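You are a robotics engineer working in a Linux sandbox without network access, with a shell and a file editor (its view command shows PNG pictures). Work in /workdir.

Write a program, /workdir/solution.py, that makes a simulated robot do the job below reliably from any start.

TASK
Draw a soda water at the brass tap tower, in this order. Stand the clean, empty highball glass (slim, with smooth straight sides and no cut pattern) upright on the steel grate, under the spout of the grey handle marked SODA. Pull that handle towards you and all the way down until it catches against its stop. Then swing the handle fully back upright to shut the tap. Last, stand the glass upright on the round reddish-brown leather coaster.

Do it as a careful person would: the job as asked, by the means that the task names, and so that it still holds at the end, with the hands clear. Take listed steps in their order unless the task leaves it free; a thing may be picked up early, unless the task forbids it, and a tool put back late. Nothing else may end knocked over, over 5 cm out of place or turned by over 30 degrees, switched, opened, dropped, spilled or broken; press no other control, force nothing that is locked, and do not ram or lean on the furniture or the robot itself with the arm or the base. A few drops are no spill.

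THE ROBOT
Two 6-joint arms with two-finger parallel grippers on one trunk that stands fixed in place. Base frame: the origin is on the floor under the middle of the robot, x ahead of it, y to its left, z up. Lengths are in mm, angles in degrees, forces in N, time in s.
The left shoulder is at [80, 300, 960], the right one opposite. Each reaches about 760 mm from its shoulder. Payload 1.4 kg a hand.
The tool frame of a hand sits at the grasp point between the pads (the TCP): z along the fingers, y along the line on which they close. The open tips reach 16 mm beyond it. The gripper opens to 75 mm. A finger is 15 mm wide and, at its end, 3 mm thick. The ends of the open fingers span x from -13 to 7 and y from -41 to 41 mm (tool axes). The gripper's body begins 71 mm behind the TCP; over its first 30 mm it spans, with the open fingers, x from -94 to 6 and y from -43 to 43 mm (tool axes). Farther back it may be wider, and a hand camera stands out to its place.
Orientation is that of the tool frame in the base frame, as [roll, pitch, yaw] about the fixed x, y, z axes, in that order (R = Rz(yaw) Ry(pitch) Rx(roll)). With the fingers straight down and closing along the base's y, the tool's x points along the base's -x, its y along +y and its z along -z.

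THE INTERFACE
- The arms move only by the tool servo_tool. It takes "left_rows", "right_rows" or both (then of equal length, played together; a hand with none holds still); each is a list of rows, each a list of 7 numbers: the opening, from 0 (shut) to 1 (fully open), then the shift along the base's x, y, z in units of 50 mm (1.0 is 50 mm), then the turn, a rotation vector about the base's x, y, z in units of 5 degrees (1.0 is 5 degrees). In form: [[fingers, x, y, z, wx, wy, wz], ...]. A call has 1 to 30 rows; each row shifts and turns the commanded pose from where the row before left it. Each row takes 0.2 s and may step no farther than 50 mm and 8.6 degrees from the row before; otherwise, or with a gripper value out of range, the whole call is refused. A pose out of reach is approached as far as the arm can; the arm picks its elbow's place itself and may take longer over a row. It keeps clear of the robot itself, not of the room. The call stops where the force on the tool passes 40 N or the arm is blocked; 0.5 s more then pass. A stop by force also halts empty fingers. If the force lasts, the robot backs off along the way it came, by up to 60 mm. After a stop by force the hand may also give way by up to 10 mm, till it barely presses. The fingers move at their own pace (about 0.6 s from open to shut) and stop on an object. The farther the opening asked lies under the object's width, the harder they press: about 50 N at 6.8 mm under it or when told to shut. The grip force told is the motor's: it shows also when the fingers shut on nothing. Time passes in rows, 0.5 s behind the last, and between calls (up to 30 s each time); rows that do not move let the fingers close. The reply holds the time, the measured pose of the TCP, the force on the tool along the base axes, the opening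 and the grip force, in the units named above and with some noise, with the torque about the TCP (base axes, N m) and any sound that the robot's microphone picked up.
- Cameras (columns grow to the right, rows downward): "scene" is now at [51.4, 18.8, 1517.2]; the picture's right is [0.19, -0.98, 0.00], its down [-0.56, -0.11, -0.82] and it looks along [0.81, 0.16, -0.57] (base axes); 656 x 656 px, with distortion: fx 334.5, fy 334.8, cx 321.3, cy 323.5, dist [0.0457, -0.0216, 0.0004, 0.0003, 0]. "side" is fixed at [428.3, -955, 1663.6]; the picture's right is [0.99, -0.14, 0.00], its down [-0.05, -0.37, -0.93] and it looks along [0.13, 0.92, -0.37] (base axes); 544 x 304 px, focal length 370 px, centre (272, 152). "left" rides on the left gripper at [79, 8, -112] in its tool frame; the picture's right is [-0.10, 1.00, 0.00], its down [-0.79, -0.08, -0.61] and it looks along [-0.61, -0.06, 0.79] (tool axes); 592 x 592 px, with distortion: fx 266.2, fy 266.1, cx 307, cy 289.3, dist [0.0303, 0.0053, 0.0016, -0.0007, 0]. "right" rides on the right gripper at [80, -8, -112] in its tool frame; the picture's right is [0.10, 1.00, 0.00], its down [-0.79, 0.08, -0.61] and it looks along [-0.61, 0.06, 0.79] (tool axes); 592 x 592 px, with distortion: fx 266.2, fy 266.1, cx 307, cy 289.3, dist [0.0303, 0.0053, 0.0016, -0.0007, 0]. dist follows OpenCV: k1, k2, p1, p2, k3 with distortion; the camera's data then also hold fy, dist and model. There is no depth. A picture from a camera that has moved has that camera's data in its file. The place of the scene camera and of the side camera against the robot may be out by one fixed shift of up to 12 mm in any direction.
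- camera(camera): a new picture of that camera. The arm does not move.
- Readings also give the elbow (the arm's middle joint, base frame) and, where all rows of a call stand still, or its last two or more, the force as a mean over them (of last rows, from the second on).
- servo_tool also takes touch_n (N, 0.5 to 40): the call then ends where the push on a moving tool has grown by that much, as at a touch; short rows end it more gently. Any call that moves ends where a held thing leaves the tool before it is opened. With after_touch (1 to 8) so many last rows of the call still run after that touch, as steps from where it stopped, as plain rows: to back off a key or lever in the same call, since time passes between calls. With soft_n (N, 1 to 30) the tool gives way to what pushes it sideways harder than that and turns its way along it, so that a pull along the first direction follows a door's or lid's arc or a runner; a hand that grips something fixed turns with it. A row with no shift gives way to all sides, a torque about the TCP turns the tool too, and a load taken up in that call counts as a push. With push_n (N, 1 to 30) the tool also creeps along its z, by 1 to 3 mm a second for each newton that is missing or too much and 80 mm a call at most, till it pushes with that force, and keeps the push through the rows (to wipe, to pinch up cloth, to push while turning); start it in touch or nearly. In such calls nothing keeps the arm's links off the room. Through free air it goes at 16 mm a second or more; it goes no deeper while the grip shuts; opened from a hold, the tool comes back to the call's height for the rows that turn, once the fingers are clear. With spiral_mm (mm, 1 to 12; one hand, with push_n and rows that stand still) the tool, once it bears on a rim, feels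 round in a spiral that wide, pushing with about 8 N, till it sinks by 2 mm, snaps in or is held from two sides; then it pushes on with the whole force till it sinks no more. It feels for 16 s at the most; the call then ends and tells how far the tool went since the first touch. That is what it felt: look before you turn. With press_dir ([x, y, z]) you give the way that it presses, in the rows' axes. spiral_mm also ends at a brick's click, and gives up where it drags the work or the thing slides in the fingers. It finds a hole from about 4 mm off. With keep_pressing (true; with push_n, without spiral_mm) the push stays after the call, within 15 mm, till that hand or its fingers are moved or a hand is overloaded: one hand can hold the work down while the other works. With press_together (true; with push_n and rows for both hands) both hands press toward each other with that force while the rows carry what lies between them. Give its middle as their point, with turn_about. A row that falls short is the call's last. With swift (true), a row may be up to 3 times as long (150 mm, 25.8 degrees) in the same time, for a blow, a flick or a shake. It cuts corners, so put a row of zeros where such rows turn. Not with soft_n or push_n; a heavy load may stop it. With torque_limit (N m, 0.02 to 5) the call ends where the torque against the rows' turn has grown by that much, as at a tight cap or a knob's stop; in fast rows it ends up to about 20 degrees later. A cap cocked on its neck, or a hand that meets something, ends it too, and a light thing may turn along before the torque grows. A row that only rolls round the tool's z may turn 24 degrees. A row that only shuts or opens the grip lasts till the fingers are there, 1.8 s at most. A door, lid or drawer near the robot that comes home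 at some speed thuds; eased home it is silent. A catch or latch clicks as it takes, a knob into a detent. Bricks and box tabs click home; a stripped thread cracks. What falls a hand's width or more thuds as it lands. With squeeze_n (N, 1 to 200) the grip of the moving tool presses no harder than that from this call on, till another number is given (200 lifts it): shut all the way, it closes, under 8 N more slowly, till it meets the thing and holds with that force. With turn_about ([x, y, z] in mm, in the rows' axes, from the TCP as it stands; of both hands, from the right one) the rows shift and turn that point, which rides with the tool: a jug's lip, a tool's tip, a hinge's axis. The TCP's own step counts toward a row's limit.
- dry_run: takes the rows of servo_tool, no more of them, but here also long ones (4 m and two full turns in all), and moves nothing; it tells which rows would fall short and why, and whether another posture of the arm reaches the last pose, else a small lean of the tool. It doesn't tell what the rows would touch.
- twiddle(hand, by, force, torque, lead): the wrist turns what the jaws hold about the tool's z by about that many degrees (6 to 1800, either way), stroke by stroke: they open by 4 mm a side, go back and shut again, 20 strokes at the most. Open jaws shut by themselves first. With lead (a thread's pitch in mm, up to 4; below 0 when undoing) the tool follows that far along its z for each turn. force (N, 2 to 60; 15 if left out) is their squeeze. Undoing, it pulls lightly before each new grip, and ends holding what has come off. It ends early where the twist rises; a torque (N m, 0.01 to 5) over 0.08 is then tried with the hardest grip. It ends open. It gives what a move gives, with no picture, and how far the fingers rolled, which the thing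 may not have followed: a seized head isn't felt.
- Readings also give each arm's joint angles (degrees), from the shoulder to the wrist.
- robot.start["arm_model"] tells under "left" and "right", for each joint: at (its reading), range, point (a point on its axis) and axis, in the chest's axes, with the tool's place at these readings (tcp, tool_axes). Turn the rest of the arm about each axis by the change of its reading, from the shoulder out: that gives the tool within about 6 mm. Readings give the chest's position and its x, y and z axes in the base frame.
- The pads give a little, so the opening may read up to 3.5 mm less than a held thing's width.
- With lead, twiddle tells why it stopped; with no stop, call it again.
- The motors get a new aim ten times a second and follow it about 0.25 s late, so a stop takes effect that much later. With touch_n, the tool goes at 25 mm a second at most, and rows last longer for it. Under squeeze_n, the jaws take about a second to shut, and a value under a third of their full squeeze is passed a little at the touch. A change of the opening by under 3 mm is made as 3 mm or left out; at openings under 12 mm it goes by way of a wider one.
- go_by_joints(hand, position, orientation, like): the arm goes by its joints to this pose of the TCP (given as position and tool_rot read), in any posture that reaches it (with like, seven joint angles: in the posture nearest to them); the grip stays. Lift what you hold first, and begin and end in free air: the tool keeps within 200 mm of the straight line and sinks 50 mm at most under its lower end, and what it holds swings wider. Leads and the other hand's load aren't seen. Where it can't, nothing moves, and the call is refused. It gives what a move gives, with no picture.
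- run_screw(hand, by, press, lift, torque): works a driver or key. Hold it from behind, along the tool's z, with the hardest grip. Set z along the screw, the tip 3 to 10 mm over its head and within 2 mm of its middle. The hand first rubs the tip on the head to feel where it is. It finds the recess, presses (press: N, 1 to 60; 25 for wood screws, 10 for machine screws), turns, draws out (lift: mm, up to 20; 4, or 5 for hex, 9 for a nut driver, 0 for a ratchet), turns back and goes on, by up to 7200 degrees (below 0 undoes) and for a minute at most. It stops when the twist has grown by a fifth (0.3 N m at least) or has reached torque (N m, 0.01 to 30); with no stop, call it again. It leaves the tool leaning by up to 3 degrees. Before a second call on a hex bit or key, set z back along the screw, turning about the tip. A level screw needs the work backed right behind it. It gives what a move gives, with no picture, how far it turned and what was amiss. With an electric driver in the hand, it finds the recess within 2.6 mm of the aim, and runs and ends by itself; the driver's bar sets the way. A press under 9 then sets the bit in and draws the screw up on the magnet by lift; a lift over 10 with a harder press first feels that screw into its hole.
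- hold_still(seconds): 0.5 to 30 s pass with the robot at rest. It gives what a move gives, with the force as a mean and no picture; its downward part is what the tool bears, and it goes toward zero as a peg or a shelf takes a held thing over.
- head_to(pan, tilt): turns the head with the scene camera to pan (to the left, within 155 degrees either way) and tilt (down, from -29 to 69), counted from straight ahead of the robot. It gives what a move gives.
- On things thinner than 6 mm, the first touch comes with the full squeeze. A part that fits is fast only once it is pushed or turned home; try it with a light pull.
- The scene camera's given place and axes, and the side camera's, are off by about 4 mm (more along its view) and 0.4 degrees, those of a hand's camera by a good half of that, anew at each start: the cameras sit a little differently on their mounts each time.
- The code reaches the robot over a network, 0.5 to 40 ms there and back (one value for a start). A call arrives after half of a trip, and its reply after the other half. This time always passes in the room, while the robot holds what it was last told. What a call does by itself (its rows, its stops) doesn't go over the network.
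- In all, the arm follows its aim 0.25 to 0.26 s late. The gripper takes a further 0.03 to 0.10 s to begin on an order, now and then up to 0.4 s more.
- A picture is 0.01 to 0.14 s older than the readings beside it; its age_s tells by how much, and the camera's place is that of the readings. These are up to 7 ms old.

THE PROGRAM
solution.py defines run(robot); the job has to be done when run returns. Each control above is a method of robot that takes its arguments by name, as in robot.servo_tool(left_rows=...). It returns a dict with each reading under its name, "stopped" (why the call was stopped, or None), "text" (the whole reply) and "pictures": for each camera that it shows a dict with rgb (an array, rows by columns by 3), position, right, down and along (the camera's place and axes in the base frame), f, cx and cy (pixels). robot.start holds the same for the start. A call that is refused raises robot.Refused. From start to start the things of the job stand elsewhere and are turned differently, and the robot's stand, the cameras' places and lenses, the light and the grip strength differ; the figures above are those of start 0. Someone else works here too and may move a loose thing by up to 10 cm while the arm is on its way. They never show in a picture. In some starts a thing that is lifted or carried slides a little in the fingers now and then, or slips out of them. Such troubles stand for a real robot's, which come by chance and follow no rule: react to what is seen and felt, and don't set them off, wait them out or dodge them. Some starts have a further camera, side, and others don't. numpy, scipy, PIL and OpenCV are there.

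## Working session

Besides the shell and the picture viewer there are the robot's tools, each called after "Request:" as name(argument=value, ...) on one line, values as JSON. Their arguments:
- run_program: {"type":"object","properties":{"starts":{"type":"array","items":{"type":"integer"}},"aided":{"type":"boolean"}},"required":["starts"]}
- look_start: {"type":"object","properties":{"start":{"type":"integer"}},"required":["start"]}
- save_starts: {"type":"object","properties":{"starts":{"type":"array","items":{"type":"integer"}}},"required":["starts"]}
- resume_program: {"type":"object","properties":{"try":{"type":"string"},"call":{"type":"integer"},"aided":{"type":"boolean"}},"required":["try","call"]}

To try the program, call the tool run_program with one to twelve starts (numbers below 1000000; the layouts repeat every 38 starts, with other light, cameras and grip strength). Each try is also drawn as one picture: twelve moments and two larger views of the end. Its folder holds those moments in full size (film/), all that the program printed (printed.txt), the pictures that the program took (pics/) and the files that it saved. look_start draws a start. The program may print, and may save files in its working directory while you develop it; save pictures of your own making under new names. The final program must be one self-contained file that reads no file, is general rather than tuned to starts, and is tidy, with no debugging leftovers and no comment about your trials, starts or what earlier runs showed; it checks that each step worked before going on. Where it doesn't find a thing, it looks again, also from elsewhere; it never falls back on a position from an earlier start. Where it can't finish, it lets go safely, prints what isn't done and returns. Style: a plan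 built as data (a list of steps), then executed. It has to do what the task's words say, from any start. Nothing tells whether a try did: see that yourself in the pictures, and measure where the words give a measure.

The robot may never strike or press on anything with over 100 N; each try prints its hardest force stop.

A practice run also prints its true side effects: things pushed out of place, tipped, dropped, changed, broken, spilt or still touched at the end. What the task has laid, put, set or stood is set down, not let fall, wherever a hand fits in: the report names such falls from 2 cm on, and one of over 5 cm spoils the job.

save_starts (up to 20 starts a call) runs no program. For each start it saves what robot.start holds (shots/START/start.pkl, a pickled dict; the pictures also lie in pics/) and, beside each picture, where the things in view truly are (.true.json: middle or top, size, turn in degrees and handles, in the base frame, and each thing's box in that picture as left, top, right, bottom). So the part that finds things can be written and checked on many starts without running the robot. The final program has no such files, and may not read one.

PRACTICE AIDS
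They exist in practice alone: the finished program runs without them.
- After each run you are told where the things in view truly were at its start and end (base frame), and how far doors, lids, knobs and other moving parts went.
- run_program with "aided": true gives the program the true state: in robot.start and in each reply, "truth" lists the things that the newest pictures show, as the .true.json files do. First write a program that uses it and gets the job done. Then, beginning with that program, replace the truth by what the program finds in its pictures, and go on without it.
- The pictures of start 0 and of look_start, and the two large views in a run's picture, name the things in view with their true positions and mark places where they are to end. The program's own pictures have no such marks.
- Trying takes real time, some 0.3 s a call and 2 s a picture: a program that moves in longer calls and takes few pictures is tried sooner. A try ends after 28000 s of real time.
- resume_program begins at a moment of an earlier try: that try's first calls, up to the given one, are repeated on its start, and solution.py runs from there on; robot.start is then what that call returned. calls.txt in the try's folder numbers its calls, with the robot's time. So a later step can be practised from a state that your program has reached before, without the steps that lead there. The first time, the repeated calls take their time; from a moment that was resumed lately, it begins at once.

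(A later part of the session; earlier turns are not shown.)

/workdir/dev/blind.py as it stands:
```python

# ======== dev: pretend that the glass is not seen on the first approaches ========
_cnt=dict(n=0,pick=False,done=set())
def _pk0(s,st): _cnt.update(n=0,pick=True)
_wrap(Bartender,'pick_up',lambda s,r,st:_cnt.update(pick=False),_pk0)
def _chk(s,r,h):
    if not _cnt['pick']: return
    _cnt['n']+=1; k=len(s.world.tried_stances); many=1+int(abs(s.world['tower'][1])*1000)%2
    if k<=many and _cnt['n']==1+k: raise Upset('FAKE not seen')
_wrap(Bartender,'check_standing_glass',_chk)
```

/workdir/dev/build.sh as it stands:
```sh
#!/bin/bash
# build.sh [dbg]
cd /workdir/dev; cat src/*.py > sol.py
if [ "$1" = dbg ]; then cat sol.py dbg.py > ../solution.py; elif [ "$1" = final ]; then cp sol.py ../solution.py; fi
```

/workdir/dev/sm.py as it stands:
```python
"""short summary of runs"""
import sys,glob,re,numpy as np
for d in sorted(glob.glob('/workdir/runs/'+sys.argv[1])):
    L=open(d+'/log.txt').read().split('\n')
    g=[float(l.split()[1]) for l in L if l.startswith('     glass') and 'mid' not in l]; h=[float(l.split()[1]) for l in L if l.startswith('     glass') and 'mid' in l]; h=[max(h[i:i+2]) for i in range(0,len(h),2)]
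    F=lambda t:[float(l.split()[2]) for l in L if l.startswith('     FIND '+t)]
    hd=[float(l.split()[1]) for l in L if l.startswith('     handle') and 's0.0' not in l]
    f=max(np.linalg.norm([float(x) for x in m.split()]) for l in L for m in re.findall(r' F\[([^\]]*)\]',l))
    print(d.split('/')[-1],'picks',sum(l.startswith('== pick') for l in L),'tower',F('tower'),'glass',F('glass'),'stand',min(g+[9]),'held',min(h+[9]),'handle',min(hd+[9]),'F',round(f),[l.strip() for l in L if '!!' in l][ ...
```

Request:
run_program(starts=[129,130,131,132,133,134,135,136], aided=true)

```text
start 129: the program ran to its end; ended at 308 s after 219 calls; force stops 0; side effects: none; picture: runs/024_start129/film.png
truly, at the start (base frame, mm): highball glass middle [522.0, -49.0, 1023.0], turned 166.0 degrees; soda tap stand top [560.0, 170.0, 962.0], turned -90.0 degrees; soda tap middle [630.0, 170.0, 1324.0], turned to 0.0 degrees (shut 0.0, open 40.0); coaster middle [638.0, -190.0, 952.0], turned -66.0 degrees; glass washer power switch middle [395.0, -500.0, 854.0], turned to 36.0 degrees (shut 0.0, open 36.0); napkin bundle middle [568.0, -587.0, 1040.0], turned 70.0 degrees; soda bottle middle [220.0, 620.0, 900.0], turned 90.0 degrees; water glass middle [600.0, -599.0, 1003.0], turned 90.0 degrees; rinser star middle [510.0, 630.0, 975.0], slid to -0.0 (shut 0.0, open 8.0); whisky bottle middle [540.0, -754.0, 1077.0], turned 78.0 degrees; tonic tap middle [630.0, 300.0, 1324.0], turned to 0.0 degrees (shut 0.0, open 40.0); glass washer wash key middle [404.0, -830.0, 855.0], slid to -0.0 (shut 0.0, open 3.0)
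truly, at the end (base frame, mm): highball glass middle [643.0, -186.0, 1026.0], turned 179.0 degrees; soda tap stand top [560.0, 170.0, 962.0], turned -90.0 degrees; soda tap middle [630.0, 170.0, 1324.0], turned to -0.0 degrees (shut 0.0, open 40.0); coaster middle [638.0, -190.0, 952.0], turned -66.0 degrees; tonic tap middle [630.0, 300.0, 1324.0], turned to 0.0 degrees (shut 0.0, open 40.0); pale ale tap middle [630.0, 430.0, 1324.0], turned to 0.0 degrees (shut 0.0, open 40.0); glass washer power switch middle [395.0, -500.0, 854.0], turned to 36.0 degrees (shut 0.0, open 36.0); napkin bundle middle [568.0, -587.0, 1040.0], turned 70.0 degrees; used shot glass middle [684.0, -344.0, 980.0], turned 127.0 degrees; rinser star middle [510.0, 630.0, 975.0], slid to -0.0 (shut 0.0, open 8.0); soda bottle middle [220.0, 620.0, 900.0], turned 90.0 degrees
truly, parts that move: soda tap turns from 0 (shut) to 40 (open) degrees: 0 at the start, 0 to 40 on the way, -0 at the end; glass washer power switch turns from 0 (shut) to 36 (open) degrees: 36 at the start, 36 to 36 on the way, 36 at the end; rinser star slides from 0 (shut) to 8 (open) mm: -0 at the start, -0 to -0 on the way, -0 at the end; tonic tap turns from 0 (shut) to 40 (open) degrees: 0 at the start, 0 to 0 on the way, 0 at the end; glass washer wash key slides from 0 (shut) to 3 (open) mm: -0 at the start, -0 to -0 on the way, -0 at the end; pale ale tap turns from 0 (shut) to 40 (open) degrees: 0 at the start, 0 to 0 on the way, 0 at the end
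Trying again: FAKE not seen.
Trying again: the glass has slid in the fingers.
Trying again: FAKE not seen.
Trying again: FAKE not seen.
The soda water stands on the coaster.

start 130: the program ran to its end; ended at 305 s after 217 calls; force stops 0; side effects: none; picture: runs/024_start130/film.png
truly, at the start (base frame, mm): highball glass middle [615.0, -98.0, 1023.0], turned -167.0 degrees; soda tap stand top [560.0, 120.0, 962.0], turned -90.0 degrees; soda tap middle [630.0, 120.0, 1324.0], turned to 0.0 degrees (shut 0.0, open 40.0); coaster middle [509.0, -195.0, 952.0], turned -111.0 degrees; glass washer power switch middle [395.0, -550.0, 854.0], turned to 36.0 degrees (shut 0.0, open 36.0); soda bottle middle [220.0, 570.0, 900.0], turned 90.0 degrees; rinser star middle [510.0, 580.0, 975.0], slid to -0.0 (shut 0.0, open 8.0); napkin bundle middle [568.0, -637.0, 1040.0], turned 70.0 degrees; water glass middle [600.0, -649.0, 1003.0], turned 90.0 degrees; tonic tap middle [630.0, 250.0, 1324.0], turned to 0.0 degrees (shut 0.0, open 40.0); pale ale tap middle [630.0, 380.0, 1324.0], turned to 0.0 degrees (shut 0.0, open 40.0)
truly, at the end (base frame, mm): highball glass middle [508.0, -198.0, 1026.0], turned -178.0 degrees; soda tap stand top [560.0, 120.0, 962.0], turned -90.0 degrees; soda tap middle [630.0, 120.0, 1324.0], turned to 0.0 degrees (shut 0.0, open 40.0); coaster middle [509.0, -195.0, 952.0], turned -111.0 degrees; tonic tap middle [630.0, 250.0, 1324.0], turned to 0.0 degrees (shut 0.0, open 40.0); pale ale tap middle [630.0, 380.0, 1324.0], turned to 0.0 degrees (shut 0.0, open 40.0); rinser star middle [510.0, 580.0, 975.0], slid to -0.0 (shut 0.0, open 8.0); glass washer power switch middle [395.0, -550.0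, 854.0], turned to 36.0 degrees (shut 0.0, open 36.0); soda bottle middle [220.0, 570.0, 900.0], turned 90.0 degrees; used shot glass middle [684.0, -394.0, 980.0], turned 127.0 degrees; napkin bundle middle [568.0, -637.0, 1040.0], turned 70.0 degrees
truly, parts that move: soda tap turns from 0 (shut) to 40 (open) degrees: 0 at the start, 0 to 40 on the way, 0 at the end; glass washer power switch turns from 0 (shut) to 36 (open) degrees: 36 at the start, 36 to 36 on the way, 36 at the end; rinser star slides from 0 (shut) to 8 (open) mm: -0 at the start, -0 to -0 on the way, -0 at the end; tonic tap turns from 0 (shut) to 40 (open) degrees: 0 at the start, 0 to 0 on the way, 0 at the end; pale ale tap turns from 0 (shut) to 40 (open) degrees: 0 at the start, 0 to 0 on the way, 0 at the end
Trying again: FAKE not seen.
Trying again: FAKE not seen.
Trying again: FAKE not seen.
Trying again: FAKE not seen.
The soda water stands on the coaster.

start 131: the program ran to its end; ended at 243 s after 169 calls; force stops 0; side effects: none; picture: runs/024_start131/film.png
truly, at the start (base frame, mm): highball glass middle [442.0, -51.0, 1023.0], turned 138.0 degrees; soda tap stand top [510.0, 120.0, 962.0], turned -90.0 degrees; soda tap middle [580.0, 120.0, 1324.0], turned to 0.0 degrees (shut 0.0, open 40.0); coaster middle [640.0, -18.0, 952.0], turned 71.0 degrees; glass washer power switch middle [345.0, -550.0, 854.0], turned to 36.0 degrees (shut 0.0, open 36.0); rinser star middle [460.0, 580.0, 975.0], slid to -0.0 (shut 0.0, open 8.0); napkin bundle middle [518.0, -637.0, 1040.0], turned 70.0 degrees; soda bottle middle [170.0, 570.0, 900.0], turned 90.0 degrees; water glass middle [550.0, -649.0, 1003.0], turned 90.0 degrees; tonic tap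 middle [580.0, 250.0, 1324.0], turned to 0.0 degrees (shut 0.0, open 40.0); pale ale tap middle [580.0, 380.0, 1324.0], turned to 0.0 degrees (shut 0.0, open 40.0); used shot glass middle [634.0, -394.0, 980.0], turned 127.0 degrees; used rocks glass middle [646.0, -461.0, 994.0], turned 114.0 degrees; whisky bottle middle [490.0, -804.0, 1077.0], turned 78.0 degrees
truly, at the end (base frame, mm): highball glass middle [641.0, -18.0, 1026.0], turned 106.0 degrees; soda tap stand top [510.0, 120.0, 962.0], turned -90.0 degrees; soda tap middle [580.0, 120.0, 1324.0], turned to 0.0 degrees (shut 0.0, open 40.0); coaster middle [640.0, -18.0, 952.0], turned 71.0 degrees; tonic tap middle [580.0, 250.0, 1324.0], turned to 0.0 degrees (shut 0.0, open 40.0); pale ale tap middle [580.0, 380.0, 1324.0], turned to 0.0 degrees (shut 0.0, open 40.0); rinser star middle [460.0, 580.0, 975.0], slid to -0.0 (shut 0.0, open 8.0); used shot glass middle [634.0, -394.0, 980.0], turned 127.0 degrees; soda bottle middle [170.0, 570.0, 900.0], turned 90.0 degrees; used rocks glass middle [646.0, -461.0, 994.0], turned 114.0 degrees
truly, parts that move: soda tap turns from 0 (shut) to 40 (open) degrees: 0 at the start, 0 to 40 on the way, 0 at the end; glass washer power switch turns from 0 (shut) to 36 (open) degrees: 36 at the start, 36 to 36 on the way, 36 at the end; rinser star slides from 0 (shut) to 8 (open) mm: -0 at the start, -0 to -0 on the way, -0 at the end; tonic tap turns from 0 (shut) to 40 (open) degrees: 0 at the start, 0 to 0 on the way, 0 at the end; pale ale tap turns from 0 (shut) to 40 (open) degrees: 0 at the start, 0 to 0 on the way, 0 at the end
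Trying again: FAKE not seen.
Trying again: FAKE not seen.
The soda water stands on the coaster.

start 132: the program ran to its end; ended at 289 s after 207 calls; force stops 0; side effects: none; picture: runs/024_start132/film.png
truly, at the start (base frame, mm): highball glass middle [478.0, 144.0, 1023.0], turned -62.0 degrees; soda tap stand top [560.0, 270.0, 962.0], turned -90.0 degrees; soda tap middle [630.0, 270.0, 1324.0], turned to 0.0 degrees (shut 0.0, open 40.0); coaster middle [593.0, -36.0, 952.0], turned 21.0 degrees; glass washer power switch middle [395.0, -400.0, 854.0], turned to 36.0 degrees (shut 0.0, open 36.0); napkin bundle middle [568.0, -487.0, 1040.0], turned 70.0 degrees; whisky bottle middle [540.0, -654.0, 1077.0], turned 78.0 degrees; glass washer wash key middle [404.0, -730.0, 855.0], slid to -0.0 (shut 0.0, open 3.0); water glass middle [600.0, -499.0, 1003.0], turned 90.0 degrees; bottle cap middle [540.0, -654.0, 1197.0], turned 78.0 degrees; glass washer drain key middle [404.0, -810.0, 855.0], slid to -0.0 (shut 0.0, open 3.0); whisky bottle middle [547.0, -755.0, 1076.0], turned 80.0 degrees; tonic tap middle [630.0, 400.0, 1324.0], turned to 0.0 degrees (shut 0.0, open 40.0)
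truly, at the end (base frame, mm): highball glass middle [597.0, -37.0, 1026.0], turned -24.0 degrees; soda tap stand top [560.0, 270.0, 962.0], turned -90.0 degrees; soda tap middle [630.0, 270.0, 1324.0], turned to -0.0 degrees (shut 0.0, open 40.0); coaster middle [593.0, -36.0, 952.0], turned 22.0 degrees; napkin bundle middle [568.0, -487.0, 1040.0], turned 70.0 degrees; glass washer power switch middle [395.0, -400.0, 854.0], turned to 36.0 degrees (shut 0.0, open 36.0); tonic tap middle [630.0, 400.0, 1324.0], turned to 0.0 degrees (shut 0.0, open 40.0); water glass middle [600.0, -499.0, 1003.0], turned 90.0 degrees; pale ale tap middle [630.0, 530.0, 1324.0], turned to 0.0 degrees (shut 0.0, open 40.0); bottle cap middle [540.0, -654.0, 1197.0], turned 78.0 degrees; used shot glass middle [684.0, -244.0, 980.0], turned 127.0 degrees; used rocks glass middle [696.0, -311.0, 994.0], turned 114.0 degrees; whisky bottle middle [540.0, -654.0, 1077.0], turned 78.0 degrees
truly, parts that move: soda tap turns from 0 (shut) to 40 (open) degrees: 0 at the start, 0 to 40 on the way, -0 at the end; glass washer power switch turns from 0 (shut) to 36 (open) degrees: 36 at the start, 36 to 36 on the way, 36 at the end; glass washer wash key slides from 0 (shut) to 3 (open) mm: -0 at the start, -0 to -0 on the way, -0 at the end; glass washer drain key slides from 0 (shut) to 3 (open) mm: -0 at the start, -0 to -0 on the way, -0 at the end; tonic tap turns from 0 (shut) to 40 (open) degrees: 0 at the start, 0 to 0 on the way, 0 at the end; pale ale tap turns from 0 (shut) to 40 (open) degrees: 0 at the start, 0 to 0 on the way, 0 at the end; rinser star slides from 0 (shut) to 8 (open) mm: -0 at the start, -0 to -0 on the way, -0 at the end
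Trying again: FAKE not seen.
Trying again: FAKE not seen.
Trying again: FAKE not seen.
Trying again: FAKE not seen.
The soda water stands on the coaster.

start 133: the program ran to its end; ended at 243 s after 171 calls; force stops 0; side effects: none; picture: runs/024_start133/film.png
truly, at the start (base frame, mm): highball glass middle [437.0, -41.0, 1023.0], turned 26.0 degrees; soda tap stand top [510.0, 120.0, 962.0], turned -90.0 degrees; soda tap middle [580.0, 120.0, 1324.0], turned to 0.0 degrees (shut 0.0, open 40.0); coaster middle [683.0, -77.0, 952.0], turned -74.0 degrees; glass washer power switch middle [345.0, -550.0, 854.0], turned to 36.0 degrees (shut 0.0, open 36.0); rinser star middle [460.0, 580.0, 975.0], slid to -0.0 (shut 0.0, open 8.0); napkin bundle middle [518.0, -637.0, 1040.0], turned 70.0 degrees; soda bottle middle [170.0, 570.0, 900.0], turned 90.0 degrees; water glass middle [550.0, -649.0, 1003.0], turned 90.0 degrees; tonic tap middle [580.0, 250.0, 1324.0], turned to 0.0 degrees (shut 0.0, open 40.0); pale ale tap middle [580.0, 380.0, 1324.0], turned to 0.0 degrees (shut 0.0, open 40.0); used shot glass middle [634.0, -394.0, 980.0], turned 127.0 degrees; used rocks glass middle [646.0, -461.0, 994.0], turned 114.0 degrees; whisky bottle middle [490.0, -804.0, 1077.0], turned 78.0 degrees
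truly, at the end (base frame, mm): highball glass middle [682.0, -77.0, 1026.0], turned -13.0 degrees; soda tap stand top [510.0, 120.0, 962.0], turned -90.0 degrees; soda tap middle [580.0, 120.0, 1324.0], turned to -0.0 degrees (shut 0.0, open 40.0); coaster middle [683.0, -77.0, 952.0], turned -74.0 degrees; tonic tap middle [580.0, 250.0, 1324.0], turned to 0.0 degrees (shut 0.0, open 40.0); pale ale tap middle [580.0, 380.0, 1324.0], turned to 0.0 degrees (shut 0.0, open 40.0); rinser star middle [460.0, 580.0, 975.0], slid to -0.0 (shut 0.0, open 8.0); used shot glass middle [634.0, -394.0, 980.0], turned 127.0 degrees; glass washer power switch middle [345.0, -550.0, 854.0], turned to 36.0 degrees (shut 0.0, open 36.0); napkin bundle middle [518.0, -637.0, 1040.0], turned 70.0 degrees; soda bottle middle [170.0, 570.0, 900.0], turned 90.0 degrees; used rocks glass middle [646.0, -461.0, 994.0], turned 114.0 degrees
truly, parts that move: soda tap turns from 0 (shut) to 40 (open) degrees: 0 at the start, 0 to 40 on the way, -0 at the end; glass washer power switch turns from 0 (shut) to 36 (open) degrees: 36 at the start, 36 to 36 on the way, 36 at the end; rinser star slides from 0 (shut) to 8 (open) mm: -0 at the start, -0 to -0 on the way, -0 at the end; tonic tap turns from 0 (shut) to 40 (open) degrees: 0 at the start, 0 to 0 on the way, 0 at the end; pale ale tap turns from 0 (shut) to 40 (open) degrees: 0 at the start, 0 to 0 on the way, 0 at the end
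Trying again: FAKE not seen.
Trying again: FAKE not seen.
The soda water stands on the coaster.

start 134: the program ran to its end; ended at 248 s after 188 calls; force stops 0; side effects: none; picture: runs/024_start134/film.png
truly, at the start (base frame, mm): highball glass middle [436.0, -115.0, 1023.0], turned -116.0 degrees; soda tap stand top [510.0, 120.0, 962.0], turned -90.0 degrees; soda tap middle [580.0, 120.0, 1324.0], turned to 0.0 degrees (shut 0.0, open 40.0); coaster middle [712.0, -148.0, 952.0], turned 162.0 degrees; glass washer power switch middle [345.0, -550.0, 854.0], turned to 36.0 degrees (shut 0.0, open 36.0); rinser star middle [460.0, 580.0, 975.0], slid to -0.0 (shut 0.0, open 8.0); napkin bundle middle [518.0, -637.0, 1040.0], turned 70.0 degrees; soda bottle middle [170.0, 570.0, 900.0], turned 90.0 degrees; water glass middle [550.0, -649.0, 1003.0], turned 90.0 degrees; tonic tap middle [580.0, 250.0, 1324.0], turned to 0.0 degrees (shut 0.0, open 40.0); pale ale tap middle [580.0, 380.0, 1324.0], turned to 0.0 degrees (shut 0.0, open 40.0); used shot glass middle [634.0, -394.0, 980.0], turned 127.0 degrees; used rocks glass middle [646.0, -461.0, 994.0], turned 114.0 degrees; whisky bottle middle [490.0, -804.0, 1077.0], turned 78.0 degrees
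truly, at the end (base frame, mm): highball glass middle [712.0, -146.0, 1026.0], turned -144.0 degrees; soda tap stand top [510.0, 120.0, 962.0], turned -90.0 degrees; soda tap middle [580.0, 120.0, 1324.0], turned to 0.0 degrees (shut 0.0, open 40.0); coaster middle [712.0, -148.0, 952.0], turned 162.0 degrees; tonic tap middle [580.0, 250.0, 1324.0], turned to 0.0 degrees (shut 0.0, open 40.0); pale ale tap middle [580.0, 380.0, 1324.0], turned to 0.0 degrees (shut 0.0, open 40.0); used shot glass middle [634.0, -394.0, 980.0], turned 127.0 degrees; napkin bundle middle [518.0, -637.0, 1040.0], turned 70.0 degrees; glass washer power switch middle [345.0, -550.0, 854.0], turned to 36.0 degrees (shut 0.0, open 36.0); used rocks glass middle [646.0, -461.0, 994.0], turned 114.0 degrees; soda bottle middle [170.0, 570.0, 900.0], turned 90.0 degrees
truly, parts that move: soda tap turns from 0 (shut) to 40 (open) degrees: 0 at the start, 0 to 40 on the way, 0 at the end; glass washer power switch turns from 0 (shut) to 36 (open) degrees: 36 at the start, 36 to 36 on the way, 36 at the end; rinser star slides from 0 (shut) to 8 (open) mm: -0 at the start, -0 to -0 on the way, -0 at the end; tonic tap turns from 0 (shut) to 40 (open) degrees: 0 at the start, 0 to 0 on the way, 0 at the end; pale ale tap turns from 0 (shut) to 40 (open) degrees: 0 at the start, 0 to 0 on the way, 0 at the end
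Trying again: FAKE not seen.
Trying again: FAKE not seen.
The soda water stands on the coaster.

start 135: the program ran to its end; ended at 247 s after 179 calls; force stops 0; side effects: none; picture: runs/024_start135/film.png
truly, at the start (base frame, mm): highball glass middle [426.0, -123.0, 1023.0], turned -69.0 degrees; soda tap stand top [510.0, 120.0, 962.0], turned -90.0 degrees; soda tap middle [580.0, 120.0, 1324.0], turned to 0.0 degrees (shut 0.0, open 40.0); coaster middle [664.0, -133.0, 952.0], turned 179.0 degrees; glass washer power switch middle [345.0, -550.0, 854.0], turned to 36.0 degrees (shut 0.0, open 36.0); rinser star middle [460.0, 580.0, 975.0], slid to -0.0 (shut 0.0, open 8.0); napkin bundle middle [518.0, -637.0, 1040.0], turned 70.0 degrees; soda bottle middle [170.0, 570.0, 900.0], turned 90.0 degrees; water glass middle [550.0, -649.0, 1003.0], turned 90.0 degrees; tonic tap middle [580.0, 250.0, 1324.0], turned to 0.0 degrees (shut 0.0, open 40.0); pale ale tap middle [580.0, 380.0, 1324.0], turned to 0.0 degrees (shut 0.0, open 40.0); used shot glass middle [634.0, -394.0, 980.0], turned 127.0 degrees; used rocks glass middle [646.0, -461.0, 994.0], turned 114.0 degrees; whisky bottle middle [490.0, -804.0, 1077.0], turned 78.0 degrees
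truly, at the end (base frame, mm): highball glass middle [666.0, -130.0, 1026.0], turned -107.0 degrees; soda tap stand top [510.0, 120.0, 962.0], turned -90.0 degrees; soda tap middle [580.0, 120.0, 1324.0], turned to 0.0 degrees (shut 0.0, open 40.0); coaster middle [664.0, -133.0, 952.0], turned 179.0 degrees; tonic tap middle [580.0, 250.0, 1324.0], turned to 0.0 degrees (shut 0.0, open 40.0); pale ale tap middle [580.0, 380.0, 1324.0], turned to 0.0 degrees (shut 0.0, open 40.0); rinser star middle [460.0, 580.0, 975.0], slid to -0.0 (shut 0.0, open 8.0); used shot glass middle [634.0, -394.0, 980.0], turned 127.0 degrees; napkin bundle middle [518.0, -637.0, 1040.0], turned 70.0 degrees; glass washer power switch middle [345.0, -550.0, 854.0], turned to 36.0 degrees (shut 0.0, open 36.0); soda bottle middle [170.0, 570.0, 900.0], turned 90.0 degrees; used rocks glass middle [646.0, -461.0, 994.0], turned 114.0 degrees
truly, parts that move: soda tap turns from 0 (shut) to 40 (open) degrees: 0 at the start, 0 to 40 on the way, 0 at the end; glass washer power switch turns from 0 (shut) to 36 (open) degrees: 36 at the start, 36 to 36 on the way, 36 at the end; rinser star slides from 0 (shut) to 8 (open) mm: -0 at the start, -0 to -0 on the way, -0 at the end; tonic tap turns from 0 (shut) to 40 (open) degrees: 0 at the start, 0 to 0 on the way, 0 at the end; pale ale tap turns from 0 (shut) to 40 (open) degrees: 0 at the start, 0 to 0 on the way, 0 at the end
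Trying again: FAKE not seen.
Trying again: FAKE not seen.
The soda water stands on the coaster.

start 136: the program ran to its end; ended at 243 s after 187 calls; force stops 0; side effects: none; picture: runs/024_start136/film.png
truly, at the start (base frame, mm): highball glass middle [516.0, 34.0, 1023.0], turned 105.0 degrees; soda tap stand top [560.0, 270.0, 962.0], turned -90.0 degrees; soda tap middle [630.0, 270.0, 1324.0], turned to 0.0 degrees (shut 0.0, open 40.0); coaster middle [646.0, -47.0, 952.0], turned -92.0 degrees; glass washer power switch middle [395.0, -400.0, 854.0], turned to 36.0 degrees (shut 0.0, open 36.0); napkin bundle middle [568.0, -487.0, 1040.0], turned 70.0 degrees; whisky bottle middle [540.0, -654.0, 1077.0], turned 78.0 degrees; glass washer wash key middle [404.0, -730.0, 855.0], slid to -0.0 (shut 0.0, open 3.0); water glass middle [600.0, -499.0, 1003.0], turned 90.0 degrees; bottle cap middle [540.0, -654.0, 1197.0], turned 78.0 degrees; tab marker middle [445.0, -798.0, 970.0], turned 90.0 degrees; glass washer drain key middle [404.0, -810.0, 855.0], slid to -0.0 (shut 0.0, open 3.0); whisky bottle middle [547.0, -755.0, 1076.0], turned 80.0 degrees; tonic tap middle [630.0, 400.0, 1324.0], turned to 0.0 degrees (shut 0.0, open 40.0)
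truly, at the end (base frame, mm): highball glass middle [650.0, -53.0, 1026.0], turned 54.0 degrees; soda tap stand top [560.0, 270.0, 962.0], turned -90.0 degrees; soda tap middle [630.0, 270.0, 1324.0], turned to 0.0 degrees (shut 0.0, open 40.0); coaster middle [646.0, -47.0, 952.0], turned -91.0 degrees; napkin bundle middle [568.0, -487.0, 1040.0], turned 70.0 degrees; glass washer power switch middle [395.0, -400.0, 854.0], turned to 36.0 degrees (shut 0.0, open 36.0); tonic tap middle [630.0, 400.0, 1324.0], turned to 0.0 degrees (shut 0.0, open 40.0); water glass middle [600.0, -499.0, 1003.0], turned 90.0 degrees; bottle cap middle [540.0, -654.0, 1197.0], turned 78.0 degrees; pale ale tap middle [630.0, 530.0, 1324.0], turned to 0.0 degrees (shut 0.0, open 40.0); used shot glass middle [684.0, -244.0, 980.0], turned 127.0 degrees; used rocks glass middle [696.0, -311.0, 994.0], turned 114.0 degrees; whisky bottle middle [540.0, -654.0, 1077.0], turned 78.0 degrees
truly, parts that move: soda tap turns from 0 (shut) to 40 (open) degrees: 0 at the start, 0 to 40 on the way, 0 at the end; glass washer power switch turns from 0 (shut) to 36 (open) degrees: 36 at the start, 36 to 36 on the way, 36 at the end; glass washer wash key slides from 0 (shut) to 3 (open) mm: -0 at the start, -0 to -0 on the way, -0 at the end; glass washer drain key slides from 0 (shut) to 3 (open) mm: -0 at the start, -0 to -0 on the way, -0 at the end; tonic tap turns from 0 (shut) to 40 (open) degrees: 0 at the start, 0 to 0 on the way, 0 at the end; pale ale tap turns from 0 (shut) to 40 (open) degrees: 0 at the start, 0 to 0 on the way, 0 at the end
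Trying again: FAKE not seen.
Trying again: FAKE not seen.
The soda water stands on the coaster.
```

```bash
cd /workdir; for s in 130 132 136; do grep "== pick" runs/024_start$s/log.txt | cut -c1-90; echo; done; python dev/sm.py '024*' | sed 's/tower.*stand/stand/'; cd dev; ./build.sh final; cd ..; cp solution.py dev/final_v2.py; md5sum solution.py; grep -c "FAKE\|truth\|_wrap" solution.py
```

```text
== pick right (20, 0, 7, 0, 82) [ 619.  -100.8  950.2] 20 1.5
== pick right (20, 0, 7, 0, 82) [615.2 -99.8 950.2] 44 1.74
== pick right (20, 0, 7, 0, 82) [615.4 -99.3 950.4] -4 1.74
== pick right (20, 0, 7, 0, 82) [561.3 121.1 962.3] 40 1.5
== pick left (20, 0, 7, 0, 82) [560.3 121.4 962.4] -20 1.5
== pick left (20, 0, 7, 0, 82) [561.8 121.2 962.2] 4 1.74

== pick left (20, 0, 7, 0, 82) [473.7 144.3 950. ] -21 1.5
== pick left (20, 0, 7, 0, 82) [473.6 144.3 950.7] 3 1.74
== pick left (20, 0, 7, 0, 82) [475.1 145.2 950.7] -44 1.74
== pick left (20, 0, 7, 0, 82) [559.5 274.  962.5] -3 1.5
== pick left (20, 0, 7, 0, 82) [557.4 272.6 962.7] 21 1.74
== pick left (20, 0, 7, 0, 82) [558.3 272.5 962.8] -27 1.74

== pick left (20, 0, 7, 0, 82) [520.9  35.3 950.1] -30 1.5
== pick left (20, 0, 7, 0, 82) [518.7  37.9 950.4] -6 1.74
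== pick left (20, 0, 7, 0, 82) [558.7 276.4 962.2] -3 1.5
== pick left (20, 0, 7, 0, 82) [557.8 276.6 962.3] 21 1.74

024_start129 picks 6 stand 0.24 held 0.21 handle 0.43 F 25 []
024_start130 picks 6 stand 0.22 held 0.25 handle 0.4 F 21 ["!! None {'left hand out of reach, approached as far as the arm can': 'row 1 (row 1: the arm is stretched; short by 8.0 mm and 0.0 degrees)'}"]
024_start131 picks 4 stand 0.24 held 0.15 handle 0.38 F 25 []
024_start132 picks 6 stand 0.21 held 0.26 handle 0.36 F 25 []
024_start133 picks 4 stand 0.24 held 0.23 handle 0.46 F 23 []
024_start134 picks 4 stand 0.22 held 0.23 handle 0.39 F 22 []
024_start135 picks 4 stand 0.22 held 0.22 handle 0.42 F 20 []
024_start136 picks 4 stand 0.25 held 0.19 handle 0.4 F 19 []
1a9f18599fbad276e7bd162c0ac22d1e  solution.py
0
```

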